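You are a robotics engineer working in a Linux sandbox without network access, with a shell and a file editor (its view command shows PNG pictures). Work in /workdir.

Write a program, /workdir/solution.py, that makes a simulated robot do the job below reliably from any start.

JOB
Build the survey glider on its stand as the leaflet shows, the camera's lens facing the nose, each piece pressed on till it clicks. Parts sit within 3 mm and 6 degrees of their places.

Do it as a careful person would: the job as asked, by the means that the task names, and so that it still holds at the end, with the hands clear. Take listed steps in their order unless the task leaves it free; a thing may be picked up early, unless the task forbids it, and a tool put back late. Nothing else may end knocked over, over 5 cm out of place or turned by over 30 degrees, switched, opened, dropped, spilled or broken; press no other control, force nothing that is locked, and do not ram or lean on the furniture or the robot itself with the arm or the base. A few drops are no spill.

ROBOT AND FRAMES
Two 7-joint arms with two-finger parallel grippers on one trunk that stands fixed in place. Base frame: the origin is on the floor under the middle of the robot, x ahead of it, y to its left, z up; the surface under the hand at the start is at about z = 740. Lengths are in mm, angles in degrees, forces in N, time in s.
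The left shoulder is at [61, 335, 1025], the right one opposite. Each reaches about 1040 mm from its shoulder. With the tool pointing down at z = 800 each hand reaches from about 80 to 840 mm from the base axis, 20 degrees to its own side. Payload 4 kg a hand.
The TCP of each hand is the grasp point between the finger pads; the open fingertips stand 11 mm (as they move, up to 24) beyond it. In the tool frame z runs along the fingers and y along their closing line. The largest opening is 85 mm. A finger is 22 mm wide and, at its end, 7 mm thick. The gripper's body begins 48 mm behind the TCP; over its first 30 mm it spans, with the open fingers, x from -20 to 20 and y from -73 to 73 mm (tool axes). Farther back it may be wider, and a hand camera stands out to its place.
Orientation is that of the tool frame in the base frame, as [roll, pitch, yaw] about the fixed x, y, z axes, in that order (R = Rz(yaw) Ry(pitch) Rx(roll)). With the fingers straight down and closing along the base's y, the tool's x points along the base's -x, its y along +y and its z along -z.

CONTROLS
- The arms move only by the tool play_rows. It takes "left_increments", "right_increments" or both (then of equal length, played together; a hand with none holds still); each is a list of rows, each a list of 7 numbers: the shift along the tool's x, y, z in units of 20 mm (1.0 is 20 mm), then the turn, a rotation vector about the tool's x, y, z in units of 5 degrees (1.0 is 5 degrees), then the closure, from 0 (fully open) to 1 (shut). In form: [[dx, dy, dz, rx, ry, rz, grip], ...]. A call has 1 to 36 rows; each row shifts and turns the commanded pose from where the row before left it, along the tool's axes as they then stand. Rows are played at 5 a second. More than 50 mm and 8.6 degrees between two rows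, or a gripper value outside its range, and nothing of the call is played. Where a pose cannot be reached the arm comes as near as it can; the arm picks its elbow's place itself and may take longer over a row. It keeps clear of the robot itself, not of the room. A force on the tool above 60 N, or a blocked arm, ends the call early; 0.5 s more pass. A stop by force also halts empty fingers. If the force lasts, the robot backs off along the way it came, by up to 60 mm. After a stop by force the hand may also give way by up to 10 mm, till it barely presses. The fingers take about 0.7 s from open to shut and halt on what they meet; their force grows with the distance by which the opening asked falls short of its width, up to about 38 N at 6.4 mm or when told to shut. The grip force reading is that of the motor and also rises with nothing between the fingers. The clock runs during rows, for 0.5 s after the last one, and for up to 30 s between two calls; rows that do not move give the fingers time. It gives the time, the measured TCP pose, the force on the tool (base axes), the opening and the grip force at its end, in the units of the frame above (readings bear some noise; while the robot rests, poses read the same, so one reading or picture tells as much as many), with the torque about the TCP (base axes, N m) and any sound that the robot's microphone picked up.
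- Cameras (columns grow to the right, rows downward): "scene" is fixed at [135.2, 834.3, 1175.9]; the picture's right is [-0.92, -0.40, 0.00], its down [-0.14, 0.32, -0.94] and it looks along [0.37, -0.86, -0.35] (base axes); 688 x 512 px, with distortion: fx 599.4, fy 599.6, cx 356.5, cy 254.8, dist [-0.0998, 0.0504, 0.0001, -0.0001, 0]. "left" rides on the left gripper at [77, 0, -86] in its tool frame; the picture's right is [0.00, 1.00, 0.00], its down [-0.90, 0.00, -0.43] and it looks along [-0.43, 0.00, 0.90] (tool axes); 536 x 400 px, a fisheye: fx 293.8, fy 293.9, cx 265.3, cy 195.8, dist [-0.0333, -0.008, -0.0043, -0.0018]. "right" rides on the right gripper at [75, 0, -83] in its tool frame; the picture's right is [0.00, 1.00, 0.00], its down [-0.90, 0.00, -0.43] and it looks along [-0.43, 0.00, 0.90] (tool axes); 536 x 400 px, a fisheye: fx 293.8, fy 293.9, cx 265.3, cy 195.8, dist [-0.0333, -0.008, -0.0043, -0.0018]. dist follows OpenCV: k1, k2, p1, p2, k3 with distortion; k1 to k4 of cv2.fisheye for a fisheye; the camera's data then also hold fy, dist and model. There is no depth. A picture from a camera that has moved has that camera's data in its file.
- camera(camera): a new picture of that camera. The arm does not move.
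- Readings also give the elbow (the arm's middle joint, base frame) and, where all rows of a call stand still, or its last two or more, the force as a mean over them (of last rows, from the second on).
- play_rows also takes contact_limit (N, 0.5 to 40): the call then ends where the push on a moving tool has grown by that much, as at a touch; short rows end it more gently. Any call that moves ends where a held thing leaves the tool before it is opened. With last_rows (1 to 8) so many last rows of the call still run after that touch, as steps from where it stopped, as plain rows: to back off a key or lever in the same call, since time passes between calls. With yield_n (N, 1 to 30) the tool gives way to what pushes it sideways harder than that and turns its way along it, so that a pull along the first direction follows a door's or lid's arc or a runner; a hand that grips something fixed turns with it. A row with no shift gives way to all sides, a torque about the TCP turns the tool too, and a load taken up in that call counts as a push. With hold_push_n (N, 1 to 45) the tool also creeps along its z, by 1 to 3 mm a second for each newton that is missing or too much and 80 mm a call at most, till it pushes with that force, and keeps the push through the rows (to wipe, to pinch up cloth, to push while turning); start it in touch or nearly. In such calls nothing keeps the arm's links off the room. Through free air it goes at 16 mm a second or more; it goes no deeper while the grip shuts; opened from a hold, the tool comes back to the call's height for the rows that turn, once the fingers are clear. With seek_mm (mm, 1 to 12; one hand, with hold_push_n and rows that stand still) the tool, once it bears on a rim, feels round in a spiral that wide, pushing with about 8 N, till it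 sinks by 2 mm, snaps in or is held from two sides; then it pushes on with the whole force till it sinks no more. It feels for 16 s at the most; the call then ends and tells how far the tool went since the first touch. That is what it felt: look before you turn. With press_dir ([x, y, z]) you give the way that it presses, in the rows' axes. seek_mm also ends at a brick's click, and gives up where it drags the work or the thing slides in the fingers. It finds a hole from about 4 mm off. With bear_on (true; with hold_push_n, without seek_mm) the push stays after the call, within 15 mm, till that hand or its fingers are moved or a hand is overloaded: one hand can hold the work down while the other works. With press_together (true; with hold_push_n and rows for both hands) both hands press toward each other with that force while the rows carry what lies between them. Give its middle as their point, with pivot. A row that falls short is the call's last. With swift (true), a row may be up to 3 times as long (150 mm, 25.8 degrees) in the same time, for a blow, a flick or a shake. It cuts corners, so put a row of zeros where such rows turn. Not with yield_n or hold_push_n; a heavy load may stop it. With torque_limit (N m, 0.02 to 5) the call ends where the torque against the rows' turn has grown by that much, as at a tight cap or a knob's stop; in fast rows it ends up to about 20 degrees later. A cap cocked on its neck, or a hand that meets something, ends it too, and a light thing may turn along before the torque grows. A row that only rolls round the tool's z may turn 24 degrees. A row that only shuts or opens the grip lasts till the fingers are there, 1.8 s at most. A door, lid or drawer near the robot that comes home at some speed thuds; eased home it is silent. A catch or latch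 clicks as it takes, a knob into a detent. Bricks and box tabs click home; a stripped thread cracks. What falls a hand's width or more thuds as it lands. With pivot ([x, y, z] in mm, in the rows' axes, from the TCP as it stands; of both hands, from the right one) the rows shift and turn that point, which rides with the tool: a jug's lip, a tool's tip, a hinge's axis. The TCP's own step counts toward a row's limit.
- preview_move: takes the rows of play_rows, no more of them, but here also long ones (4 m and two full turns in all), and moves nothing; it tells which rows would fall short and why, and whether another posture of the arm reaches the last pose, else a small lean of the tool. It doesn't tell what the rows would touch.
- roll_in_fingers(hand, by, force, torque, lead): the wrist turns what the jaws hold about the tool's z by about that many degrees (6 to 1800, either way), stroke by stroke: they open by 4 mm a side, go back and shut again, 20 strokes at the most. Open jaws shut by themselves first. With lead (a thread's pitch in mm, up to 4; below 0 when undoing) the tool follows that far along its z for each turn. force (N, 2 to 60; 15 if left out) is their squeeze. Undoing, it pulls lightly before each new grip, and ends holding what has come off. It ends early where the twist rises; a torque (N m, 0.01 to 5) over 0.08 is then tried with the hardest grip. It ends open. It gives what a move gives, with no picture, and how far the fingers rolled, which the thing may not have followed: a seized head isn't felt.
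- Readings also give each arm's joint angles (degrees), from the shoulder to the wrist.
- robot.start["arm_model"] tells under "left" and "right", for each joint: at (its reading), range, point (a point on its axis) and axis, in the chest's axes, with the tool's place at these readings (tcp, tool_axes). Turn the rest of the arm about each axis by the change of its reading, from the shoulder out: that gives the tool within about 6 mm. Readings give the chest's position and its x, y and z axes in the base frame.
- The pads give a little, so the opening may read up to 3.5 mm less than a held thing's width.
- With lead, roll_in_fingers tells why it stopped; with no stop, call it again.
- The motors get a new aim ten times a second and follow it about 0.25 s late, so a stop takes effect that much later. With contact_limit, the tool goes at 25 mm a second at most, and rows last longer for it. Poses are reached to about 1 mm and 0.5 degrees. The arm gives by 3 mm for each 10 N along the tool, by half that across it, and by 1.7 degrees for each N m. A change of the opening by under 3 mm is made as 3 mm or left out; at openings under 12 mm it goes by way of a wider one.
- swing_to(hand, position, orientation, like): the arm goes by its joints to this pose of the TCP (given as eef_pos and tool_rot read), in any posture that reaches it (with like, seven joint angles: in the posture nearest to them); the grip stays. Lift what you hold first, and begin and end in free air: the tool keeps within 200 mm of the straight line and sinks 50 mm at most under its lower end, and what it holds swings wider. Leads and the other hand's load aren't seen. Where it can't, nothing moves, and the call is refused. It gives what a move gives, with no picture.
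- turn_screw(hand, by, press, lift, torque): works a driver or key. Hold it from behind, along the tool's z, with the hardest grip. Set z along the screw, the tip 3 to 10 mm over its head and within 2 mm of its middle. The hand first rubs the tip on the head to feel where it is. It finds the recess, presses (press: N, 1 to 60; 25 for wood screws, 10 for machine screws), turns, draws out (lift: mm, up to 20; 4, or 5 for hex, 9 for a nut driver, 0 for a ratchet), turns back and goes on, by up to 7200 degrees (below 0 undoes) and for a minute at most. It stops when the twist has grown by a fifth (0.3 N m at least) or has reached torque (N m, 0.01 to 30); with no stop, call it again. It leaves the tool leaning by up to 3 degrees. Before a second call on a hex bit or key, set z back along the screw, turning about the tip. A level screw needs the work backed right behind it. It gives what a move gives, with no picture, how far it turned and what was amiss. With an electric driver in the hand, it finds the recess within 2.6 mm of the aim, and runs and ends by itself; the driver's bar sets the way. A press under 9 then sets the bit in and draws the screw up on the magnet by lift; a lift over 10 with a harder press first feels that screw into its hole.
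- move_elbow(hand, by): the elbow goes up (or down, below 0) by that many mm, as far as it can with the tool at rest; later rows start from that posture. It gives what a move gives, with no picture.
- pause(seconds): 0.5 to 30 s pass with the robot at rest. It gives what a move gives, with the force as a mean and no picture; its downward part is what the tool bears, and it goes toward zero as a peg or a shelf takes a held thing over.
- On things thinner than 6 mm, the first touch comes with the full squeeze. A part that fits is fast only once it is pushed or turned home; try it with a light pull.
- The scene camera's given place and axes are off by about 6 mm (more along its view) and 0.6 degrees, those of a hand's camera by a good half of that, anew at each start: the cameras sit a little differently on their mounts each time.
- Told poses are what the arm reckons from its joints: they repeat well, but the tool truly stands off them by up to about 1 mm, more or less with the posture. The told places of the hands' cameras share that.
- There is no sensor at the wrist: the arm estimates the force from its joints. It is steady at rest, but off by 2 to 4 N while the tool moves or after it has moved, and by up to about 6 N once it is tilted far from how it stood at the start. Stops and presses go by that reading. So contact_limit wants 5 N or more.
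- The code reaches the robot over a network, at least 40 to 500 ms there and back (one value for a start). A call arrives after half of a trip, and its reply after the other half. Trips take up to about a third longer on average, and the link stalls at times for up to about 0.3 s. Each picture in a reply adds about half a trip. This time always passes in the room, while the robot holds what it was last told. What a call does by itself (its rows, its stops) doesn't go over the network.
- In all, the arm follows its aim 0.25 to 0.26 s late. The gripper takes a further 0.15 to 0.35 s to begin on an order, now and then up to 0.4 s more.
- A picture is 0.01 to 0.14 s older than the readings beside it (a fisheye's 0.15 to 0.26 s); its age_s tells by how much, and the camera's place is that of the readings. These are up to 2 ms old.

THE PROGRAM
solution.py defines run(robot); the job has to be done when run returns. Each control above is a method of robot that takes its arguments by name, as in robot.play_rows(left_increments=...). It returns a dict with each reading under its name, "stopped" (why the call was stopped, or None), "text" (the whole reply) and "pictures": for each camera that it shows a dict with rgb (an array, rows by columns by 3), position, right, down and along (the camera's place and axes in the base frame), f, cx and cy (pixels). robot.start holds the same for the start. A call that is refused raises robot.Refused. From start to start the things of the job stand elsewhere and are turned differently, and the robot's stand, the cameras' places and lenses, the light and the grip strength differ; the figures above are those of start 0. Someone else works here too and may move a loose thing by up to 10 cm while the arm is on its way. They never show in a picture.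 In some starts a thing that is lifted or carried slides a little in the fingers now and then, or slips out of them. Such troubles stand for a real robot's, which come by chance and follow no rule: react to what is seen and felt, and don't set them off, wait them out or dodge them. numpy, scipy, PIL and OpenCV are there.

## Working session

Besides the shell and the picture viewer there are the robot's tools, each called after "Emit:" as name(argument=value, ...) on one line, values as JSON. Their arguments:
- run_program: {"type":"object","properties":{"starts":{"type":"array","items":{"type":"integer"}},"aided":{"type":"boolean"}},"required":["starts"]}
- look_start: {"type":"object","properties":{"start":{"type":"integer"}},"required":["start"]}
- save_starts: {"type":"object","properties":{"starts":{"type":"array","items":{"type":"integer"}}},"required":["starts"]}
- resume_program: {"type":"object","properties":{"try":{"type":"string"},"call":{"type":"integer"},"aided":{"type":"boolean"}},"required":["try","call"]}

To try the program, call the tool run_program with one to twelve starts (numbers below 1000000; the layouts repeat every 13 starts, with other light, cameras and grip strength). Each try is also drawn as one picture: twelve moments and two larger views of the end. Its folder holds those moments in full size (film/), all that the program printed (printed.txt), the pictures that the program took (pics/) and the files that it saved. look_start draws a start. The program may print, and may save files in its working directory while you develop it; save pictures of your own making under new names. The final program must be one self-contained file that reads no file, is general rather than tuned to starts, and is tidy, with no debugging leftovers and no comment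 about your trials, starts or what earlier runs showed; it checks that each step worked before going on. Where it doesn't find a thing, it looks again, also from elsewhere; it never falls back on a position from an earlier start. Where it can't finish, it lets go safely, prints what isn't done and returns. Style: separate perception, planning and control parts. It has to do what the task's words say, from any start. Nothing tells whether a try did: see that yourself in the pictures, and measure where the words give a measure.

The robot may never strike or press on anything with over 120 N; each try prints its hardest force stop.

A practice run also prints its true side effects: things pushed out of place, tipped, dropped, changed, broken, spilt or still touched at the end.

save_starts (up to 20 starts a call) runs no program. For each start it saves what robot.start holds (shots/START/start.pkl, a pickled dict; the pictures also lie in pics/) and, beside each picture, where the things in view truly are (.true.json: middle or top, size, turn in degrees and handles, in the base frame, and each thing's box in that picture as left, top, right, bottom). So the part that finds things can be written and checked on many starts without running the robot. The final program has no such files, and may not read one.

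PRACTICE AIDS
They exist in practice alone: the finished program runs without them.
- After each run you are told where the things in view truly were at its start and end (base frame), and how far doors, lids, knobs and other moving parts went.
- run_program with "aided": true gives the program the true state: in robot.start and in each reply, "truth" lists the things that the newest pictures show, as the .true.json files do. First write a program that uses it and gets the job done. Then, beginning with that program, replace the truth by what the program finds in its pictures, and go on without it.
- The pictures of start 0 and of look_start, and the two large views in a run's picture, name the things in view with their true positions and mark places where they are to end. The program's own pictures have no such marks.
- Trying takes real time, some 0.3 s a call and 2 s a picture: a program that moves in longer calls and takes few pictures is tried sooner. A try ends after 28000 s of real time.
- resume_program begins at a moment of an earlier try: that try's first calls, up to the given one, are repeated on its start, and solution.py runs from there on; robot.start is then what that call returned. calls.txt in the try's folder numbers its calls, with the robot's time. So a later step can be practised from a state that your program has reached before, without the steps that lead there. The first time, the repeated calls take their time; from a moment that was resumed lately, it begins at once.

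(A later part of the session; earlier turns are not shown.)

```bash
cd /workdir && cat src/f_control.py; sed -n 1,200p src/g_job.py
```

```text
# ======================================================================================================
# Control: the arms and the cameras
# ======================================================================================================

PRESS_FORCE = 35.0


class Mishap(Exception):
    """Something did not go as planned; the step can be tried again."""


class Slip(Mishap):
    """The held piece has left the fingers."""


class Rig:
    """Moves the two arms and keeps their latest readings."""

    def __init__(self, robot):
        self.robot, self.reading, self.sounds = robot, robot.start, []
        self.aim = {hand: self.tool(hand) for hand in SIDE}
        self.closure = dict.fromkeys(SIDE, 0.0)

    def tool(self, hand):
        rotation = Rotation.from_euler("xyz", self.reading[f"{hand}_tool_rot"], degrees=True)
        return pose(rotation.as_matrix(), self.reading[f"{hand}_eef_pos"])

    def opening(self, hand):
        return float(self.reading[f"{hand}_grip_width"])

    def joints(self, hand):
        return np.array(self.reading[f"{hand}_joint angles"])

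    def call(self, control, **arguments):
        """Uses one of the robot's controls; keeps the readings, and the sounds of pieces snapping on or popping off."""
        try:
            self.reading = getattr(self.robot, control)(**arguments)
        except self.robot.Refused as refusal:
            raise Mishap(f"the robot refuses: {refusal}") from refusal
        self.sounds += re.findall("snap|pop", " ".join(re.findall("heard:.*", self.reading["text"])))

    def rows(self, hand, poses):
        steps = [inverse(a) @ b for a, b in zip(poses, poses[1:])]
        return [[*map(float, step[:3, 3] / 20), *map(float, turn_between(np.eye(4), step) / 5), self.closure[hand]]
                for step in steps]

    def still(self, hand, count):
        return [[0.0] * 6 + [self.closure[hand]] for _ in range(count)]

    def play(self, hand, rows, **options):
        """Plays rows, and tells whether all of them ran."""
        for first in range(0, len(rows), 36):
            self.call("play_rows", **{f"{hand}_increments": rows[first:first + 36]}, **options)
            if self.reading["stopped"] or "out of reach" in self.reading["text"]:
                self.aim[hand] = self.tool(hand)
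                if "left the tool" in (self.reading["stopped"] or ""):
                    raise Slip("the piece has slipped out of the fingers")
                return False
        return True

    def can_go(self, hand, legs):
        """Asks the robot whether the hand can follow some legs (pose, roll)."""
        for step in (40, 80, 160, 320):
            poses = [self.aim[hand]]
            for goal, roll in legs:
                poses += between(poses[-1], goal, step, step / 5, roll)[1:]
            if len(poses) <= 37:
                break
        try:
            return "fall short" not in self.robot.preview_move(**{f"{hand}_increments": self.rows(hand, poses)})["text"]
        except self.robot.Refused:
            return False

    def move(self, hand, goal, step=40.0, roll=0.0, **options):
        """Goes straight to a pose, rolling by about that much, and tells whether it got there."""
        for roll_near in (roll, 0.0):
            poses = between(self.aim[hand], goal, step, min(8.0, step / 3), roll_near)
            ran = self.play(hand, self.rows(hand, poses) + self.still(hand, 2), **options)
            tool = self.tool(hand)
            distance, twist = apart(tool, goal)
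            arrived = distance < 4 and twist < 3
            self.aim[hand] = between(goal, tool, distance / 1.9 + 1e-6, 90)[1] if ran and arrived else tool
            if arrived or not ran or distance > 15:
                break
        return arrived

    def swing(self, hand, goal):
        """Goes by the joints to a pose in free air, in the easiest posture, and tells whether it got there."""
        orientation = Rotation.from_matrix(goal[:3, :3]).as_euler("xyz", degrees=True)
        with contextlib.suppress(Mishap):
            self.call("swing_to", hand=hand, position=goal[:3, 3].tolist(), orientation=orientation.tolist(),
                      like=posture(hand, goal).joints.tolist())
        self.aim[hand] = self.tool(hand)
        return apart(self.tool(hand), goal)[0] < 10

    def lift_elbow(self, hand):
        """Brings an elbow that has sagged to the side back up, away from the room."""
        sag = posture(hand, self.tool(hand)).elbow[2] - self.reading[f"{hand}_elbow"][2]
        if sag > ELBOW_SAG:
            with contextlib.suppress(Mishap):
                self.call("move_elbow", hand=hand, by=float(sag))

    def order_opening(self, hand, opening):
        """Has the fingers go to an opening during the next rows; 0 grips with the whole force."""
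        self.closure[hand] = float(np.clip(1 - opening / FULL_OPENING, 0, 1))

    def set_opening(self, hand, opening):
        """Waits for the fingers to get to an opening; a second time if a stop by force has halted them."""
        self.order_opening(hand, opening)
        if not self.play(hand, self.still(hand, 3)):
            self.play(hand, self.still(hand, 5))

    def feel_in(self, hand, seek):
        """Goes down, feels round that far for the hole and presses."""
        down = (-Z @ self.tool(hand)[:3, :3]).tolist()
        self.play(hand, self.still(hand, 5), hold_push_n=PRESS_FORCE, seek_mm=seek, press_dir=down)
        self.play(hand, self.still(hand, 1))
        self.aim[hand] = self.tool(hand)

    def push_down(self, hand, depth):
        """Goes down by about that much, till the push is firm."""
        way = between(self.aim[hand], shift(-Z * (depth + 32)) @ self.aim[hand], max(2, (depth + 32) / 35), 5)
        if self.play(hand, self.rows(hand, way), contact_limit=40):
            self.aim[hand] = way[-1]
            self.move(hand, self.tool(hand), 10)


class Eyes:
    """Takes views with the hand cameras, and keeps what is known of these."""

    def __init__(self, rig):
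        self.rig = rig
        self.told = {hand: inverse(rig.tool(hand)) @ self.camera(rig.reading["pictures"][hand]) for hand in SIDE}
        self.mount, self.green = dict(self.told), dict.fromkeys(SIDE, BOARD_GREEN)

    @staticmethod
    def camera(picture):
        return frame(picture["down"], picture["along"], picture["position"])

    def view(self, hand, picture=None):
        rig = self.rig
        picture = picture or rig.robot.camera(camera=hand)["pictures"][hand]
        green = board_colour(picture["rgb"])
        self.green[hand] = self.green[hand] if green is None else green
        hands = [(fingers(rig.opening(hand)), rig.tool(hand)), (gripper(rig.opening(other(hand))), rig.tool(other(hand)))]
        return View(picture, self.camera(picture) @ inverse(self.told[hand]), self.mount[hand], self.green[hand], hands)

    def calibrate(self, views):
        """Finds the true mounts from each hand's views, taken with open fingers. Gives the board's pose, or None."""
        for hand in SIDE:
            calibrate_on_pads(views[hand])
        board = find_board(views["left"] + views["right"])
        if board is not None:
            board = calibrate_on_board(board, list(views.values()))
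            self.mount = {hand: views[hand][0].mount for hand in SIDE}
        return board


# ======================================================================================================
# The job
# ======================================================================================================

SURVEY_STATIONS = [(560, 340), (450, 220), (570, 100), (440, -10)]


class GiveUp(Exception):
    """The job can't be finished."""


class Mover:
    """Takes the hands through the scene."""

    def __init__(self, robot):
        self.rig = Rig(robot)
        self.eyes, self.scene = Eyes(self.rig), Scene(self.rig)

    def holds(self, hand):
        return bool(self.scene.hold) and self.scene.hold.hand == hand

    def go(self, hand, goal, step=40.0, **options):
        """One straight move, which has to arrive, and with the held piece."""
        arrived = self.rig.move(hand, goal, step, **options)
        if self.scene.hold and self.rig.opening(self.scene.hold.hand) < 1.5:
            raise Slip("the fingers are empty")
        if not arrived:
            raise Mishap(f"the {hand} hand did not get where it should")

    @contextlib.contextmanager
    def attempt(self, hand, tool):
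        """Notes a setback at this pose if what it encloses fails, other than by a slip."""
        try:
            yield
        except Mishap as mishap:
            self.scene.setbacks += [] if isinstance(mishap, Slip) else [(hand, tool)]
            raise

    def route(self, hand, goal, opening=0.0):
        """The legs of a clear way to a pose that the arm can follow, or None."""
        self.rig.lift_elbow(hand)
        ways = routes(self.scene, hand, goal, max(self.rig.opening(hand), opening))
        return next((legs for legs in itertools.islice(ways, 3) if self.rig.can_go(hand, legs)), None)

    def travel(self, hand, goal, opening=0.0, legs=None):
        """Goes to a pose by a clear way, and brings empty fingers to an opening."""
        rig, scene, widest = self.rig, self.scene, gripper(max(self.rig.opening(hand), opening))
        with self.attempt(hand, goal):
            legs = legs or self.route(hand, goal, opening)
            for which in (other(hand), hand):
                if not legs and not self.parked(which) and (which == hand or not self.holds(which)):
                    self.park(which)
                    legs = self.route(hand, goal, opening)
            if not legs:
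                raise Mishap(f"there is no clear way for the {hand} hand")
            for leg, roll in legs:
                if opening and gap(widest, rig.tool(hand), scene.obstacles() + scene.hand(other(hand))) > 8:
                    rig.order_opening(hand, opening)
                self.go(hand, leg, roll=roll)
                rig.lift_elbow(hand)
        if opening and abs(rig.opening(hand) - opening) > 4:
            rig.set_opening(hand, opening)

    def parked(self, hand):
        return apart(self.rig.tool(hand), home(hand))[0] < 15

    def park(self, hand):
        """Takes a hand home, and its arm back to the easy posture."""
        rig = self.rig
        if not self.parked(hand):
            legs = self.route(hand, home(hand)) or next(routes(self.scene, hand, home(hand), rig.opening(hand)), [])
            for leg, roll in legs:
                if not rig.move(hand, leg, roll=roll):
                    break
                rig.lift_elbow(hand)
            self.rise(hand, 1030)
        if not self.parked(hand) or np.abs(rig.joints(hand) - posture(hand, home(hand)).joints).max() > 45:
            rig.swing(hand, home(hand))
        if not self.parked(hand):
            raise Mishap(f"the {hand} hand can't get home")

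    def rise(self, hand, height):
        tool = self.rig.tool(hand)
        if tool[2, 3] < height - 5:
            self.rig.move(hand, shift(Z * (height - tool[2, 3])) @ tool)


class Finder(Mover):
    """Finds out where things are, and keeps track of them."""

    def __init__(self, robot):
        super().__init__(robot)
        self.false_finds, self.last_sighting, self.searched = [], np.zeros(3), False

    def lose(self, piece, last_place):
        piece.place, self.last_sighting, self.searched = None, last_place[:3, 3], False

    def survey(self):
        """Brings the hands home, calibrates the cameras and finds the board, the leaflet and the kit."""
        rig, eyes, scene = self.rig, self.eyes, self.scene
        views = {hand: [eyes.view(hand, rig.reading["pictures"][hand])] for hand in SIDE}
        for hand in SIDE:
            self.rise(hand, 1070)
        for hand in ("right", "left", "right"):
            if not self.parked(hand) and not rig.swing(hand, home(hand)):
                rig.move(hand, home(hand))
        for aside in (0, 70):
            for hand in SIDE:
                for x, y in SURVEY_STATIONS:
                    rig.move(hand, pose(home(hand)[:3, :3], (x - aside, (y + aside) * SIDE[hand], 1040 + aside / 2)))
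                    views[hand].append(eyes.view(hand))
                rig.move(hand, home(hand))
            scene.board = eyes.calibrate(views)
            if scene.board is not None:
                scene.leaflet = find_leaflet(views["left"] + views["right"], scene.board)
                return self.identify(views["left"] + views["right"], 0.42)
        raise GiveUp("the board is nowhere to be seen")

    def identify(self, views, least_support):
        """Looks for the stand and the pieces, where these are missing, in some views."""
        scene = self.scene
        if scene.base is None:
            for _, stand_body in discover([STAND], views, scene.things(), scene.board):
                bodies = [glider_body(scene.built, stand_body.place @ twin) for twin in STAND.twins]
                for body in bodies:
                    fit([body], best_views(views, body.shape, body.place), scene.surroundings())
                best = max(bodies, key=lambda body: body.evidence)
                scene.base = best.place if best.support > least_support - 0.1 else None
        for _, group in itertools.groupby(scene.missing(), lambda piece: piece.kind.colour):
            group = list(group)
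            for kind, body in discover([piece.kind for piece in group], views, scene.things() + self.false_finds, scene.board):
                if body.support > least_support:
                    next(piece for piece in group if piece.kind is kind and piece.place is None).place = body.place

    def search(self):
        """Looks for what is missing from more and more places, first near where it was last seen."""
        scene, views, self.searched = self.scene, [], True
        for height, spots in ((260, ((50, 310), (-40, 190), (50, 70), (-40, -40))),
                              (190, ((-70, 330), (70, 210), (-70, 90), (70, -30), (-30, -190)))):
            stations = [(hand, pose(home(hand)[:3, :3], np.minimum(apply(scene.board, (x, y * SIDE[hand], height)), (620, 999, 1040))))
                        for hand in SIDE for x, y in spots]
            stations.sort(key=lambda station: np.linalg.norm(apply(station[1], (-60, 0, height)) - self.last_sighting))
            for index, (hand, tool) in enumerate(stations):
                if scene.base is not None and not scene.missing():
                    return
                self.park(other(hand))
                if not self.holds(hand) and (legs := self.route(hand, tool, FULL_OPENING)):
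                    self.travel(hand, tool, FULL_OPENING, legs)
                    views.append(self.eyes.view(hand))
                if index == len(stations) - 1:
                    self.identify(views, 0.42)
                elif len(views) > 1:
                    self.identify(views[-3:], 0.62)
        if self.false_finds:
            self.false_finds = []
            self.identify(views, 0.42)

    def track(self, target, views):
        """Measures a lying piece and its neighbours again. Raises a Mishap if one of them is no longer there."""
        scene, expected = self.scene, target.place
        near = [piece for piece in scene.loose if piece.place is not None
                and gap(piece.kind.shape, piece.place, [(target.kind.shape, expected)], 60) < 60]
        for piece in sorted(near, key=lambda piece: piece is not target):
            body = remeasure(piece.kind, piece.place, views, scene.things(but=[piece]))
            support = min(body.support, support_in(body, views[-1]) + 0.1)
            if support > (piece.kind.fair_support if piece is target else 0.8) and body.seen > 60:
                piece.place = body.place
            elif piece is target or support < 0.25 and body.seen > 150:
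                self.lose(piece, piece.place)
                self.identify(views[-1:], 0.55)
                if piece.place is None:
                    self.false_finds += [(piece.kind.shape, expected)] if piece is target and support < 0.35 else []
                    raise Mishap(f"the {piece.kind.name} is no longer where it was seen")

    def sight_glider(self, views, in_the_way):
        """Measures the glider in a view from each hand, and with it how far the second arm disagrees with the first."""
        scene = self.scene
        glider = glider_body(scene.built, scene.base)
        fit([glider], views, scene.surroundings() + [in_the_way], (12, 6, 3, 2), [(views[1:], OTHER_ARM_SLACK)])
        scene.base = glider.place if glider.support > 0.25 else None
        if scene.base is None:
            raise Mishap("the stand is no longer where it was seen")

    def sight_held(self, *hands, with_glider=False):
        """Measures the held piece, and the glider if asked, with these hands' cameras.

        Gives the piece's pose as the first of these hands has to take it, since the arms don't quite agree.
        """
        scene, hold, views = self.scene, self.scene.hold, [self.eyes.view(hand) for hand in hands]
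        kind, own = hold.piece.kind, views[hands.index(hold.hand)]
        if with_glider:
            self.sight_glider(views, (kind.shape, own.tool @ hold.inside))
        body, inside = held_body(kind, hold.inside, own, views, scene.things(), [] if with_glider else views[1:])
        backwards = kind is LONG_PIN and len(views) > 1 and not hold.passed and is_reversed(body, scene.things())
        clear = body.support > kind.fair_support - 0.17
        if clear or backwards:
            hold.inside = end_over_end(kind, inside) if backwards else inside
        if backwards or len(views) > 1 and body.support < (0.12 if kind is SHORT_PIN else 0.35):
```

```bash
cd /workdir && sed -n 200,510p src/g_job.py
```

```text
        if backwards or len(views) > 1 and body.support < (0.12 if kind is SHORT_PIN else 0.35):
            hold.doubtful = True
            raise Mishap(f"the {kind.name} doesn't sit in the fingers as it should")
        return body.place if clear else own.tool @ hold.inside

    def sight_seated(self, step, seat, hand):
        """The pose in the beam's frame of a piece that has been let go on its seat, or None if it isn't there."""
        scene, views = self.scene, [self.eyes.view(hand), self.eyes.view(other(hand))]
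        self.sight_glider(views, (step.kind.shape, scene.base @ seat))
        body = seated_body(step, scene.base @ seat, views, scene.things())
        return inverse(scene.base) @ body.place if body.support > 0.4 else None


@dataclass
class Placing:
    """A piece that has been brought to its seat, and is not yet known to sit there; heard counts the sounds before."""
    hold: Hold
    seat: np.ndarray
    heard: int


class Builder(Finder):
    """Builds the glider."""

    def __init__(self, robot):
        super().__init__(robot)
        self.moved_aside, self.placing = [], None

    def build(self):
        self.survey()
        while self.scene.to_do:
            self.carry_out(self.scene.to_do[0])

    def carry_out(self, step):
        """Does whatever brings a step nearer, in the scene as it is, till its piece is seated."""
        scene, mishaps = self.scene, 0
        for _ in range(40):
            try:
                self.advance(step)
            except Mishap as mishap:
                print(f"{step.name}: {mishap}")
                mishaps += 1
                self.recover(mishap, start_afresh=mishaps % 3 == 0)
            if step not in scene.to_do:
                return print(f"{step.name}: done")
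            if mishaps > 9:
                break
        raise GiveUp(f"{step.name}: too many tries")

    def advance(self, step):
        scene, hold, planner = self.scene, self.scene.hold, StepPlanner(self.scene, step)
        if scene.base is None:
            self.search()
        if scene.base is None:
            raise GiveUp("the stand is nowhere to be seen")
        if not hold:
            return self.confirm(step) if self.placing else self.fetch(step)
        self.placing = None
        use = hold.grip.use if hold.piece.kind is step.kind and not hold.doubtful else SHIFTING
        if use == PRESSING and (seating := planner.seating(hold.hand, hold.inside, hold.grip.width)):
            return self.seat(step, seating.seat)
        near = self.rig.tool(hold.hand)[:3, 3]
        if use != SHIFTING and (meeting := planner.meeting(hold.hand, hold.inside, hold.grip.width, near)):
            return self.hand_over(meeting)
        return self.put_down()

    def recover(self, mishap, start_afresh):
        """Takes the empty hands home. To start afresh, a held piece is taken there too, and then put down."""
        scene = self.scene
        if scene.hold and isinstance(mishap, Slip):
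            self.lose(scene.hold.piece, self.rig.tool(scene.hold.hand))
            scene.hold = None
        if scene.hold and start_afresh:
            scene.hold.doubtful = True
        for hand in sorted(SIDE, key=self.holds):
            if start_afresh or not self.holds(hand):
                with contextlib.suppress(Mishap):
                    self.park(hand)

    def fetch(self, step):
        """Picks up a piece for a step, or first moves aside one that is or would be in the way."""
        scene, planner = self.scene, StepPlanner(self.scene, step)
        needed = all(piece.place is None for piece in scene.loose if piece.kind is step.kind)
        if scene.missing() and (needed or not self.searched):
            self.search()
        lying = [piece for piece in scene.loose if piece.place is not None]
        wanted = [piece for piece in lying if piece.kind is step.kind]
        if not wanted:
            raise GiveUp(f"the {step.kind.name} is nowhere to be seen")
        movable = [piece for piece in lying if piece not in self.moved_aside]
        aside = overshadowed(scene, step, [piece for piece in movable if piece not in wanted])
        plan = None if aside else planner.pick(wanted)
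        if not aside and (not plan or plan.cost > NUDGING_COST):
            aside = blocking(scene, wanted, movable)
        if aside:
            self.take(plan_pick(scene, [aside]))
            if scene.hold:
                self.moved_aside.append(aside)
                self.put_down()
        elif plan:
            self.take(plan, planner.sequel)
        else:
            for piece in wanted:
                self.lose(piece, piece.place)
            raise Mishap(f"the fingers can't get at the {step.kind.name}")

    def take(self, plan, sequel=None):
        """Looks at a lying piece from near by, grips it and lifts it; or leaves it, if it lies worse than thought."""
        scene, rig, hand, piece = self.scene, self.rig, plan.hand, plan.piece
        whole_cost, own_cost, views = plan.cost, approach(scene, hand, piece, plan.grasp).cost, []
        self.park(other(hand))
        self.travel(hand, lookout(scene, hand, plan), FULL_OPENING)
        for _ in range(3):
            views = views[-1:] + [self.eyes.view(hand)]
            self.track(piece, views)
            plan = approach(scene, hand, piece, plan.grasp)
            if not plan or plan.cost > own_cost + 1:
                if not (plan := plan_pick(scene, [piece], [hand], whole_cost + 4, sequel)):
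                    return
                own_cost = approach(scene, hand, piece, plan.grasp).cost
            if len(views) > 1 and on_line(rig.tool(hand), plan.tool) and abs(rig.opening(hand) - plan.opening) < 4:
                break
            self.travel(hand, backed_off(plan.tool, plan.opening, scene.things()), plan.opening)
        self.close_on(hand, piece.kind, plan.tool, plan.grasp.grip.width)
        scene.hold = Hold(hand, piece, gripped(plan.grasp, inverse(rig.tool(hand)) @ piece.place), plan.grasp.grip)
        piece.place, self.false_finds = None, []
        self.go(hand, shift(Z * 30) @ rig.tool(hand), 15)
        self.sight_held(hand)

    def close_on(self, hand, kind, tool, width):
        """Goes in gently and grips. Backs out again if the fingers meet something, or don't find that width."""
        rig, start, opening = self.rig, self.rig.tool(hand), self.rig.opening(hand)
        if rig.move(hand, tool, 12, contact_limit=10):
            with contextlib.suppress(Slip):
                rig.set_opening(hand, 0)
                if max(width - 5, 2) < rig.opening(hand) < width + 4:
                    return
            rig.set_opening(hand, opening)
        rig.move(hand, start, 15)
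        self.scene.setbacks.append((hand, tool))
        raise Mishap(f"the fingers did not get hold of the {kind.name}")

    def let_go(self, hand, width, things):
        """Opens the fingers a little, and draws them back till they are clear of these things."""
        self.rig.set_opening(hand, width + 11)
        self.go(hand, backed_off(self.rig.tool(hand), width + 11, things), 20)

    def hand_over(self, meeting):
        """Holds the piece out, and has the other hand take it."""
        scene, rig, hold, grasp = self.scene, self.rig, self.scene.hold, meeting.grasp
        giver, taker, kind, opening = hold.hand, other(hold.hand), hold.piece.kind, grasp.grip.width + 14
        self.travel(giver, meeting.place @ inverse(hold.inside))
        place = rig.tool(giver) @ hold.inside
        for _ in range(3):
            self.travel(taker, backed_off(place @ grasp.tool, opening, scene.hand(giver)), opening)
            place = self.sight_held(taker, giver)
            if on_line(rig.tool(taker), place @ grasp.tool):
                break
        if min(gap(gripper(o), grasp.tool, [(gripper(hold.grip.width), inverse(hold.inside))])
               for o in (grasp.grip.width, opening)) < 1:
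            raise Mishap(f"the {kind.name} has shifted in the fingers")
        self.close_on(taker, kind, place @ grasp.tool, grasp.grip.width)
        scene.hold = Hold(taker, hold.piece, gripped(grasp, inverse(rig.tool(taker)) @ place), grasp.grip, True)
        self.let_go(giver, hold.grip.width, scene.hand(taker))
        self.sight_held(taker, giver)

    def put_down(self):
        """Lays the held piece on a free spot of the board."""
        scene, rig, hold = self.scene, self.rig, self.scene.hold
        self.park(other(hold.hand))
        place = plan_put_down(scene)
        if place is None:
            raise GiveUp(f"there is no room to put the {hold.piece.kind.name} down")
        tool = place @ inverse(hold.inside)
        tool = shift(Z * max(0, -gap(gripper(hold.grip.width), tool, [(GROUND, scene.board)]))) @ tool
        self.travel(hold.hand, shift(Z * 20) @ tool)
        rig.move(hold.hand, shift(-Z) @ tool, 6, contact_limit=6)
        hold.piece.place, scene.hold = place, None
        self.let_go(hold.hand, hold.grip.width, scene.things())

    def seat(self, step, seat):
        """Brings the held piece to its seat, presses it on and lets go."""
        scene, rig, hold = self.scene, self.rig, self.scene.hold
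        free, above = other(hold.hand), self.over(seat, step.stroke + 18)
        if SIDE[free] * (rig.tool(free) - above)[1, 3] < 40:
            self.park(free)
        self.travel(hold.hand, above)
        self.placing = Placing(hold, seat, len(rig.sounds))
        self.watch(free, apply(scene.base @ seat, Z * (step.stroke + 5)))
        with self.attempt(hold.hand, self.over(seat, 0)):
            self.insert(step, seat)
        self.release()

    def release(self):
        scene, hold = self.scene, self.scene.hold
        place, scene.hold = self.rig.tool(hold.hand) @ hold.inside, None
        self.let_go(hold.hand, hold.grip.width, scene.things() + [(hold.piece.kind.shape, place)])

    def clicked(self):
        """Whether the piece that is being placed has snapped on, and has not popped off again."""
        return self.rig.sounds[self.placing.heard:][-1:] == ["snap"]

    def confirm(self, step):
        """Makes sure that a piece which has been let go has clicked and sits where it should; else presses it again."""
        scene, rig, hold, seat = self.scene, self.rig, self.placing.hold, self.placing.seat
        hand, grasp, holds_fast = hold.hand, nearest_grasp(hold).tool, False
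        if self.parked(hand):
            self.travel(hand, shift(Z * (step.stroke + 50)) @ scene.base @ seat @ grasp, hold.grip.width + 11)
            self.watch(other(hand), apply(scene.base @ seat, Z * 20))
        for presses in range(5):
            place = self.sight_seated(step, seat, hand)
            if place is None or np.linalg.norm((place - seat)[:2, 3]) > 6 or apart(place, seat)[1] > 20:
                self.placing = None
                self.lose(hold.piece, scene.base @ seat)
                raise Mishap(f"the {step.kind.name} is not on its seat")
            error, askew = offset(seat, place), np.linalg.norm(offset(seat, place, step.kind.shape.centre)[:2])
            in_place = np.linalg.norm(error[:2]) < 2.5 and error[2] < 2.5 and np.linalg.norm(error[3:]) < 5
            if in_place and (askew < 2.2 or presses > 1) and (self.clicked() or holds_fast):
                self.placing = None
                return scene.mark_done(step, hold.piece, seat)
            if presses < 4:
                place = scene.base @ pose(seat[:3, :3], place[:3, 3])
                self.close_on(hand, step.kind, place @ grasp, hold.grip.width)
                scene.hold = replace(hold, inside=inverse(rig.tool(hand)) @ place)
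                if presses == 3 and not self.clicked():
                    holds_fast = self.try_pull(step, seat, error[2])
                rig.push_down(hand, max(error[2], 0))
                self.release()
        raise Mishap(f"the {step.kind.name} does not go home")

    def try_pull(self, step, seat, height):
        """Pulls lightly at a piece that has not clicked. If it is loose, it may be the wrong way round: it is taken off."""
        rig, hold = self.rig, self.scene.hold
        start = rig.tool(hold.hand)
        rig.move(hold.hand, shift(Z * 9) @ start, 3, contact_limit=10)
        if self.height_over(seat) < height + 4:
            return rig.move(hold.hand, start, 3)
        hold.doubtful = True
        self.go(hold.hand, self.over(seat, step.stroke + 15), 6)
        raise Mishap(f"the {step.kind.name} does not click")

    def over(self, seat, height):
        """The tool's pose that has the held piece at a height over its seat."""
        return self.scene.base @ shift(Z * height) @ seat @ inverse(self.scene.hold.inside)

    def watch(self, hand, point):
        """Brings the free hand to where its camera sees a point from the side; if it can't, it looks on from home."""
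        other_eye = apply(self.rig.tool(other(hand)), self.eyes.mount[other(hand)][:3, 3])
        for _ in range(2):
            for _ in range(4):
                tool = next(viewpoints(self.scene, hand, self.eyes.mount[hand], point, other_eye), home(hand))
                if legs := self.route(hand, tool, FULL_OPENING):
                    return self.travel(hand, tool, FULL_OPENING, legs)
                self.scene.setbacks.append((hand, tool))
            self.park(hand)

    def insert(self, step, seat):
        """Lines the held piece up and presses, till it has gone on."""
        rig, hand = self.rig, self.scene.hold.hand
        for seek in (3, 5, 7):
            for height in (9, 4):
                self.height_over(seat)
                self.go(hand, self.over(shift(Y * step.aside) @ seat, step.stroke + height), 6)
            rig.feel_in(hand, seek)
            if self.clicked():
                return
            if (height := self.height_over(seat)) < step.stroke - 5:
                return self.push_home(step, seat, height)
            self.go(hand, shift(Z * 16) @ rig.tool(hand), 8)
        raise Mishap(f"the {step.kind.name} does not go on")

    def push_home(self, step, seat, height):
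        """Eases a piece that has gone on without a click, sets it straight and pushes again."""
        hand = self.scene.hold.hand
        for aside in (2 * step.aside, 3 * step.aside):
            self.rig.move(hand, self.over(shift(Y * aside * (height > 3)) @ seat, height + 2), 4)
            self.rig.push_down(hand, height + 2)
            if self.clicked() or (height := self.height_over(seat)) < 3:
                return

    def height_over(self, seat):
        """Measures the held piece and the glider with both cameras; gives the piece's height over its seat."""
        hand = self.scene.hold.hand
        place = self.sight_held(hand, other(hand), with_glider=True)
        return (inverse(self.scene.base) @ place - seat)[2, 3]

    def withdraw(self):
        """Puts down what is still held, and takes the hands clear."""
        if self.scene.hold and self.scene.base is not None:
            with contextlib.suppress(Mishap, GiveUp):
                self.put_down()
        for hand in SIDE if self.scene.leaflet is not None else ():
            with contextlib.suppress(Mishap):
                self.park(hand)


def run(robot):
    builder = Builder(robot)
    try:
        builder.build()
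    except GiveUp as reason:
        print(f"Stopping: {reason}.")
    builder.withdraw()
    left = [step.name for step in builder.scene.to_do]
    print("Not done: " + ", ".join(left) + "." if left else "The glider is built.")
```

```bash
cd /workdir && cat dev/hooks.py dev/build.py dev/lg.py dev/ov.py; ls runs | tail -14; python3 dev/lg.py 020_start28 215 340 200
```

```text
# ---- DEV HOOKS ----
import pickle as _pk, time as _tm, traceback as _tb, os as _os
_LOG=open('log.txt','w'); _N=[0]; _B=[None]; _FITS=[]; _NF=[0]
def _log(*a): print(f"{_B[0].rig.reading['t']:6.1f}" if _B[0] else '',*a,file=_LOG,flush=True)
def _p(T): return f"{np.round(T[:3,3],1).tolist()}"
def _draw(traces,px=300,pad=14):
    traces=[t for t in traces if len(t.points)]
    if not traces: return np.zeros((px,px,3),np.uint8)
    v=traces[0].view; U=traces[0].pixels(); c=(U.min(0)+U.max(0))/2; half=max(45,(U.max(0)-U.min(0)).max()/2+pad+(25 if len(traces)>1 else 0)); s=px/2/half
    M=np.array([[s,0,px/2-s*c[0]],[0,s,px/2-s*c[1]]])
    im=cv2.warpAffine(v.rgb,M,(px,px),flags=cv2.INTER_CUBIC); im=(255*np.clip(im/260,0,1)**.75).astype(np.uint8)[:,:,::-1].copy()
    for t in traces:
        for u,e,w in zip(t.pixels(),t.edges,t.trust):
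            q=u*s+M[:,2]; cv2.circle(im,(int(q[0]*8),int(q[1]*8)),6,(255,0,255) if t is traces[0] else (255,160,0),-1,cv2.LINE_AA,3)
    return im
def _shot(tag,bodies):
    views=[]
    for t in bodies[0].traces or []:
        if t.view not in views: views.append(t.view)
    for v in views[-2:]:
        im=_draw([t for b in bodies for t in b.traces if t.view is v]); _N[0]+=1
        txt=f"{_N[0]} {tag} "+' '.join(f'{b.support:.2f}' for b in bodies)
        cv2.putText(im,txt,(4,14),0,.45,(0,0,0),3); cv2.putText(im,txt,(4,14),0,.45,(255,255,255),1)
        cv2.imwrite(f'ov_{_N[0]:04d}.jpg',im,[1,88])
    return _N[0]
_fit0=fit
def fit(bodies,*a,**k):
    _NF[0]+=1; _fit0(bodies,*a,**k); _FITS.append(list(bodies)); del _FITS[:-40]
def _wrap(cls,name,before=None,after=None):
    f=getattr(cls,name)
    def g(self,*a,**k):
        c=_tm.process_time(); st=before(self,*a,**k) if before else None
        try: r=f(self,*a,**k)
        except Exception as e:
            if not getattr(e,'_l',0): e._l=1; _log('  EXC',name,repr(e))
            if after and name.startswith('sight'): after(self,None,st,*a,**k)
            raise
        if after: after(self,r,st,*a,**k)
        return r
    setattr(cls,name,g)
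def _g(g): return f"{g.grip.tips}{'XYZ'[np.abs(g.grip.closing).argmax()]} lean{g.family[1]}"
def _mv(self,r,st,hand,goal,*a,**k):
    d=apart(self.tool(hand),goal); dj=np.abs(self.joints(hand)-posture(hand,self.tool(hand)).joints).max()
    if not r or self.reading['stopped'] or dj>75 or d[0]>2: _log('   move',hand,_p(goal),'off',np.round(d,1),'dj',round(dj),self.joints(hand).round().tolist(),(self.reading['stopped'] or '').split(';')[0][:90], [l for l in self.reading['text'].split('\n') if 'reach' in l or 'heard' in l])
_wrap(Rig,'move',after=_mv)
_wrap(Rig,'can_go',after=lambda s,r,st,h,legs:r or _log('   preview no',h,len(legs),_p(legs[-1][0]),_PV[0][:200]))
_PV=['']
_wrap(Builder,'watch',after=lambda s,r,st,h,p:_log('  watch',h,_p(s.rig.tool(h)),'eye',(apply(s.rig.tool(h),s.eyes.mount[h][:3,3])-p).round().tolist(),'setbacks',len(s.scene.setbacks)))
_wrap(Rig,'swing',after=lambda s,r,st,h,g:_log('   swing',h,r))
_play0=Rig.play
def _play(self,hand,rows,**o):
    t0=self.tool(hand)
    try: return _play0(self,hand,rows,**o)
    finally:
        R=self.reading; hl=[l for l in R['text'].split('\n') if 'heard' in l or 'since the first' in l]
        if 'hold_push_n' in o or o.get('contact_limit',0)>20: _log('   PRESS',o.get('hold_push_n'),o.get('seek_mm'),'moved',(self.tool(hand)[:3,3]-t0[:3,3]).round(1),'F',R[hand+'_contact_force'],'w',R[hand+'_grip_width'],hl,(R['stopped'] or '').split(': ',1)[-1].split(';')[0][:60])
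        elif hl or np.linalg.norm(R[hand+'_contact_force'])>9 or 'left the' in (R['stopped'] or ''): _log('   note',hand,_p(self.tool(hand)),'F',R[hand+'_contact_force'],'w',R[hand+'_grip_width'],hl,R['stopped'] or '')
Rig.play=_play
_wrap(Builder,'carry_out',before=lambda s,step:(_log('==',step.name,f'cpu {_tm.process_time():.0f}'),_save(s)))
_wrap(Builder,'take',before=lambda s,p,q=None:_log(' take',p.hand,p.piece.kind.name,_p(p.piece.place),_g(p.grasp),f'c{p.cost:.1f} open{p.opening:.0f}','' if q else 'ASIDE'))
_wrap(Builder,'hand_over',before=lambda s,m:_log(' hand_over',_p(m.place),_g(m.grasp),f'c{m.cost:.1f}'))
_wrap(Builder,'put_down',before=lambda s:_log(' put_down'))
_wrap(Builder,'search',before=lambda s:_log(' search',[p.kind.name for p in s.scene.missing()]))
_wrap(Builder,'seat',before=lambda s,step,seat:_log(' seat',s.scene.hold.hand,_p(s.scene.base@seat)))
_wrap(Builder,'close_on',after=lambda s,r,st,h,k,t,w:_log('  closed',h,s.rig.opening(h),'for',w))
def _idf(s,r,st,views,least): 
    for p in st:
        _log('  found' if p.place is not None else '  not found',p.kind.name,_p(p.place) if p.place is not None else '',p.place[2,:3].round(2) if p.place is not None else '')
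_wrap(Builder,'identify',before=lambda s,*a:s.scene.missing(),after=_idf)
_rm0=remeasure; _RM=[]
def remeasure(kind,place,views,blockers):
    b=_rm0(kind,place,views,blockers); _RM.append((kind,place,b)); return b
_tr0=Builder.track
def _track(s,target,views):
    del _RM[:]
    try: _tr0(s,target,views)
    finally:
        if _RM:
            k,p,b=_RM[0]; n=_shot('track',[b]); _log(f'  track#{n}',' | '.join(f"{k.name} {b.support:.2f}/{support_in(b,views[-1]):.2f} d{(apply(b.place,k.shape.centre)-apply(p,k.shape.centre)).round(1).tolist()} a{apart(p,b.place)[1]:.0f}" for k,p,b in _RM[:4]))
Builder.track=_track
_hb0=held_body; _HB=[None]; _GB=[None]
def held_body(*a): n=_NF[0]; r=_hb0(*a); _HB[0]=r[0]; r[0].n=_NF[0]-n; return r
_rp0=is_reversed; _RP=['']
def is_reversed(body,*a):
    r=_rp0(body,*a); _RP[0]=f' flip{_FITS.pop()[0].evidence-body.evidence:.0f}'; return r
_gb0=glider_body
def glider_body(*a): _GB[0]=_gb0(*a); return _GB[0]
def _sh(s,r,st,*hands,with_glider=False):
    H=s.scene.hold; b=_HB[0]
    if b is None: _log('  held: glider lost',_GB[0].support,_shot('glider',[_GB[0]])); return
    bs=[b]
    if with_glider:
        g=copy.copy(_GB[0]); g.traces=[copy.copy(t) for t in g.traces]; bs.append(g)
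        for t,u in zip(g.traces,b.traces): t.view=u.view
    n=_shot('held',bs); d=H.inside@inverse(st[0]); x=''
    if with_glider and s.scene.base is not None:
        rel=inverse(s.scene.base)@b.place; x=f" G{g.support:.2f} d{(s.scene.base[:3,3]-st[1][:3,3]).round(1).tolist()} @{_p(rel)} tilt{angle(rel[:3,2],Z):.1f} yaw{np.degrees(np.arctan2(rel[1,0],rel[0,0])):.1f}"
    _log(f'  held#{n}',''.join(h[0] for h in hands),[round(support_in(b,t.view),2) for t in b.traces],f'n{b.n}',(apply(d,15*Z)-15*Z).round(1).tolist(),turn_between(np.eye(4),d).round(1).tolist(),x+_RP[0]); _RP[0]=''
def _shb(s,*a,**k): _HB[0]=None; return s.scene.hold.inside.copy(),s.scene.base
_wrap(Builder,'sight_held',before=_shb,after=_sh)
_sb0=seated_body
def seated_body(step,place,views,blockers):
    g=_GB[0]; b=_sb0(step,place,views,blockers); n=_shot('seated',[b,g]); _log(f'  seated#{n}',round(b.support,2),round(g.support,2),_p(inverse(place)@b.place),turn_between(place,b.place).round(1).tolist()); return b
def _state(s):
    sc=s.scene; H=sc.hold
    return dict(call=_CALLS[0],board=sc.board,leaflet=sc.leaflet,base=sc.base,done=len(STEPS)-len(sc.to_do),loose=[(p.kind.name,p.place) for p in sc.loose],told=s.eyes.told,mount=s.eyes.mount,green=s.eyes.green,aim=s.rig.aim,closure=s.rig.closure,
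        hold=H and (H.hand,sc.loose.index(H.piece),H.inside,[i for i,g in enumerate(H.piece.kind.grips) if g.tips==H.grip.tips and (g.closing==H.grip.closing).all()][0],H.passed),reading={k:v for k,v in s.rig.reading.items() if k!='pictures'})
_SF=open('sights.pkl','wb'); _PICS=[]
def _dumped(name):
    f=getattr(Builder,name)
    def g(s,*a,**k):
        st=_pk.dumps(_state(s)); n0=_N[0]; del _PICS[:]
        try: return f(s,*a,**k)
        finally: _pk.dump((name,n0+1,[STEPS.index(x) if isinstance(x,Step) else x for x in a],k,st,list(_PICS)),_SF); _SF.flush()
    setattr(Builder,name,g)
_dumped('sight_held'); _dumped('sight_seated')
_CALLS=[0]; _JF=open("calls.pkl","wb")
def _save(s):
    st=_state(s)
    _pk.dump(st,open(f'state_{st["done"]:02d}.pkl','wb')); _log('   state',st['done'],'call',_CALLS[0])
class _Counting:
    def __init__(s,r): s.__dict__['r']=r
    def __getattr__(s,n):
        f=getattr(s.r,n)
        if n in('play_rows','swing_to','camera','pause','preview_move','move_elbow'):
            def g(*a,**k):
                r=f(*a,**k); _CALLS[0]+=1
                if 'left_elbow' in r: _pk.dump((n,k,{q:v for q,v in r.items() if q!='pictures'}),_JF); _JF.flush()
                if n=='camera': _PICS.append({h:{**p,'rgb':cv2.imencode('.png',p['rgb'])[1]} for h,p in r['pictures'].items()})
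                if n=='preview_move': _PV[0]=r['text']
                if n=='move_elbow': _log('   elbow',k,r[k['hand']+'_joint angles'],r['stopped'] or '')
                return r
            return g
        return f
_init0=Builder.__init__
def _init(s,robot):
    if _STATE:
        st=_pk.loads(_STATE); _CALLS[0]=st['call']
        r=robot.play_rows(left_increments=[[0]*6+[st['closure']['left']]]); r['pictures']={h:robot.camera(camera=h)['pictures'][h] for h in SIDE}; robot.__dict__['start']=r
    _init0(s,robot); _B[0]=s
    if _STATE:
        sc=s.scene; sc.board,sc.leaflet,sc.base=st['board'],st['leaflet'],st['base']; sc.built+=[(q.kind,q.seat) for q in STEPS[:st['done']]]; sc.to_do=STEPS[st['done']:]
        sc.loose=[Piece([k for k in KINDS if k.name==n][0],p) for n,p in st['loose']]; s.eyes.told,s.eyes.mount,s.eyes.green=st['told'],st['mount'],st['green']; s.rig.aim,s.rig.closure=st['aim'],st['closure']; s.survey=lambda:None
        if st.get('hold'): h,i,ins,gi,ps=st['hold']; sc.hold=Hold(h,sc.loose[i],ins,sc.loose[i].kind.grips[gi],ps)
    if _UNTIL: s.scene.to_do=[q for q in s.scene.to_do]
Builder.__init__=_init
_co0=Builder.carry_out
def _co(s,step):
    if _UNTIL is not None and STEPS.index(step)>=_UNTIL: _save(s); raise GiveUp('dev stop')
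    return _co0(s,step)
Builder.carry_out=_co
_rc0=Builder.recover; _MIS=[0]
def _rc(s,m,**k):
    _MIS[0]+=1; _pk.dump(_state(s),open(f'mishap_{_MIS[0]}.pkl','wb'))
    if _MIS[0]>9: raise GiveUp('dev: too many mishaps')
    return _rc0(s,m,**k)
Builder.recover=_rc
_run0=run
def run(robot):
    try: _run0(_Counting(robot))
    except Exception: _tb.print_exc(file=_LOG); _LOG.flush(); raise
    _log('end cpu',round(_tm.process_time()))
"""build.py [final] | [until N] [state FILE]"""
import sys
names=['a_geometry','b_models','c_vision','c2_search','c3_measure','d_arms','e_plan','f_control','g_job']
s=''.join(open(f'/workdir/src/{n}.py').read() for n in names)
import re
s=re.sub(r'\n{2,}# =====',r'\n\n\n# =====',s)
a=sys.argv[1:]
if 'final' not in a:
    until=int(a[a.index('until')+1]) if 'until' in a else None
    state=open(a[a.index('state')+1],'rb').read() if 'state' in a else None
    s+=f'\n_UNTIL={until}\n_STATE={state!r}\n'+open('/workdir/dev/hooks.py').read()
if 'exp' in a: s+=open(a[a.index('exp')+1]).read()
open('/workdir/solution.py','w').write(s); compile(s,'solution.py','exec'); print(len(s.split('\n')),'lines')
"""lg.py RUN t0 t1 [width]: log lines between sim times"""
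import sys,glob,re
d=sorted(glob.glob(f'/workdir/runs/{sys.argv[1]}*'))[-1]; t0,t1=float(sys.argv[2]),float(sys.argv[3]); w=int(sys.argv[4]) if len(sys.argv)>4 else 200
for l in open(d+'/log.txt'):
    try: t=float(l.split()[0])
    except: t=t0
    if t0<=t<=t1 and '   state ' not in l:
        l=re.sub(r'(\d)\.0\b',r'\1',l.rstrip()).replace(', ',',').replace('the force on the tool changed by as much as was asked','LIMIT').replace('it sank and bears again,or is held from two sides','SANK').replace('tool went since the first touch','went'); l=re.sub(' +',' ',l).replace(' []','')
        print(l[:w])
import sys,glob,cv2,numpy as np
from tools import grid
d=sorted(glob.glob(f'/workdir/runs/{sys.argv[1]}*'))[-1]; ns=[]
for a in sys.argv[2:]:
    a=a.split('-'); ns+=range(int(a[0]),int(a[-1])+1)
grid([cv2.imread(f) for n in ns for f in glob.glob(f'{d}/ov_{n:04d}.jpg')],'/workdir/v/a.png',min(5,len(ns)))
019_start8
019_start9
020_start14
020_start26
020_start28
020_start29
020_start30
020_start31
020_start32
020_start33
020_start34
020_start35
020_start36
020_start37
 217 held#48 lr [0.77,0.88] n1 [-0.7,0.8,-0.2] [-0.2,0.3,1.1] flip-36
 221.7 closed left 11.6 for 11.8
 224.6 held#50 lr [0.68,0.78] n11 [1.7,0,2.2] [0.2,-0.5,0.1]
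 224.6 seat left [598.6,-10.4,798.8]
 228.1 note left [598.6,-35.8,884.3] F [0.7,-0.2,-1.6] w 0 stopped in row 12 (left hand): the held thing left the tool; the commanded pose is now the measured one
 228.1 EXC move Slip('the piece has slipped out of the fingers')
 237.4 search ['long pin']
 247.8 found long pin [585.3,-77.9,759.2] [0. 1. 0.]
 247.8 take right long pin [585.3,-77.9,759.2] (0,-4.5,5)X lean0 c2.2 open28
 255.6 track#51 long pin 0.83/0.83 d[-1.1,1.4,2.2] a177
 255.6 take right long pin [634.3,-212.3,758.1] (0,-4.5,5)X lean-10 c4.1 open28
 258.8 track#52 long pin 0.87/0.87 d[0.9,0,-3.1] a2 | tailplane 0.90/0.90 d[0.1,1.1,-1.6] a1
 261.1 track#54 long pin 0.83/0.80 d[-0.9,1,1.6] a2 | tailplane 0.90/0.90 d[-0.2,0.1,0.5] a1
 264.9 closed right 12 for 11.8
 266.5 held#55 r [0.82] n1 [-1.2,-0,2.9] [-0,0.4,-1.4]
 266.5 hand_over [600.4,-196.7,823.9] (4,0,24)Y lean0 c1.2
 275.5 held#57 lr [0.82,0.89] n1 [0.6,0.4,-1.2] [-0,0.9,0.1] flip-68
 280.4 closed left 12 for 11.8
 283.4 held#59 lr [0.69,0.87] n11 [-0.3,-0.4,0.5] [-0.4,0.7,1.1]
 283.4 seat left [598.6,-10.4,798.8]
 291.7 watch right [539,-149.2,905.9] eye [0,-232,93] setbacks 0
 291.7 held#61 lr [0.72,0.56] n11 [-1.1,0.1,0.3] [0.5,1,-0.3] G0.78 d[-1.7,2.1,-0.5] @[-60.1,-0.8,38.9] tilt1.2 yaw90.5
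 293.7 held#63 lr [0.77,0.59] n11 [-0.3,0.1,0.3] [-0.3,0.7,0.1] G0.76 d[-0.1,0.3,-0.2] @[-60.9,0.8,28.9] tilt1 yaw89.8
 299.9 PRESS 35 3 moved [ 1.3 -1.2 -25.4] F [0.3,-0.6,-0.4] w 12 ['the left went: [0.2,0.1,-12.8]','heard: snap'] SANK
 303.5 seated#65 0.92 0.77 [-0.1,0.3,-1] [-0.3,0.2,0]
 303.5 == long pin in hole 9 cpu 32
 303.5 take right long pin [568.3,-19.1,762.7] (0,-4.5,54.6)X lean0 c8.3 open28
 310.8 track#66 long pin 0.91/0.91 d[-0.6,-7,4.6] a175
 313.1 track#68 long pin 0.71/0.80 d[0.9,1.3,-2.5] a6
 314.5 track#70 long pin 0.93/0.93 d[0.6,-1.9,2.2] a2
 318.7 closed right 10.8 for 11.8
 319.6 note right [584.1,-84.6,800.2] F [0.2,0.4,-0.1] w 0 stopped in row 3 (right hand): the held thing left the tool; the commanded pose is now the measured one
 319.6 EXC move Slip('the piece has slipped out of the fingers')
 325 note right [480,-369.6,1060] F [0.1,-1,0.7] w 0 ['heard: thud']
 328.4 swing right True
 328.4 search ['long pin']
 333.4 not found long pin
```

```bash
cd /workdir && python3 dev/ov.py 020_start28 51 65-70 && ls runs/020_start28 | grep -v ov_ && ls runs/020_start28/film
```

```text
calls.pkl
calls.txt
film
film.png
log.txt
mishap_1.pkl
mishap_2.pkl
pics
printed.txt
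sights.pkl
solution.py
state_00.pkl
state_01.pkl
state_02.pkl
state_03.pkl
state_04.pkl
00_0s.png
01_24s.png
02_51s.png
03_81s.png
04_98s.png
05_128s.png
06_151s.png
07_189s.png
08_222s.png
09_282s.png
10_333s.png
11_407s.png
```

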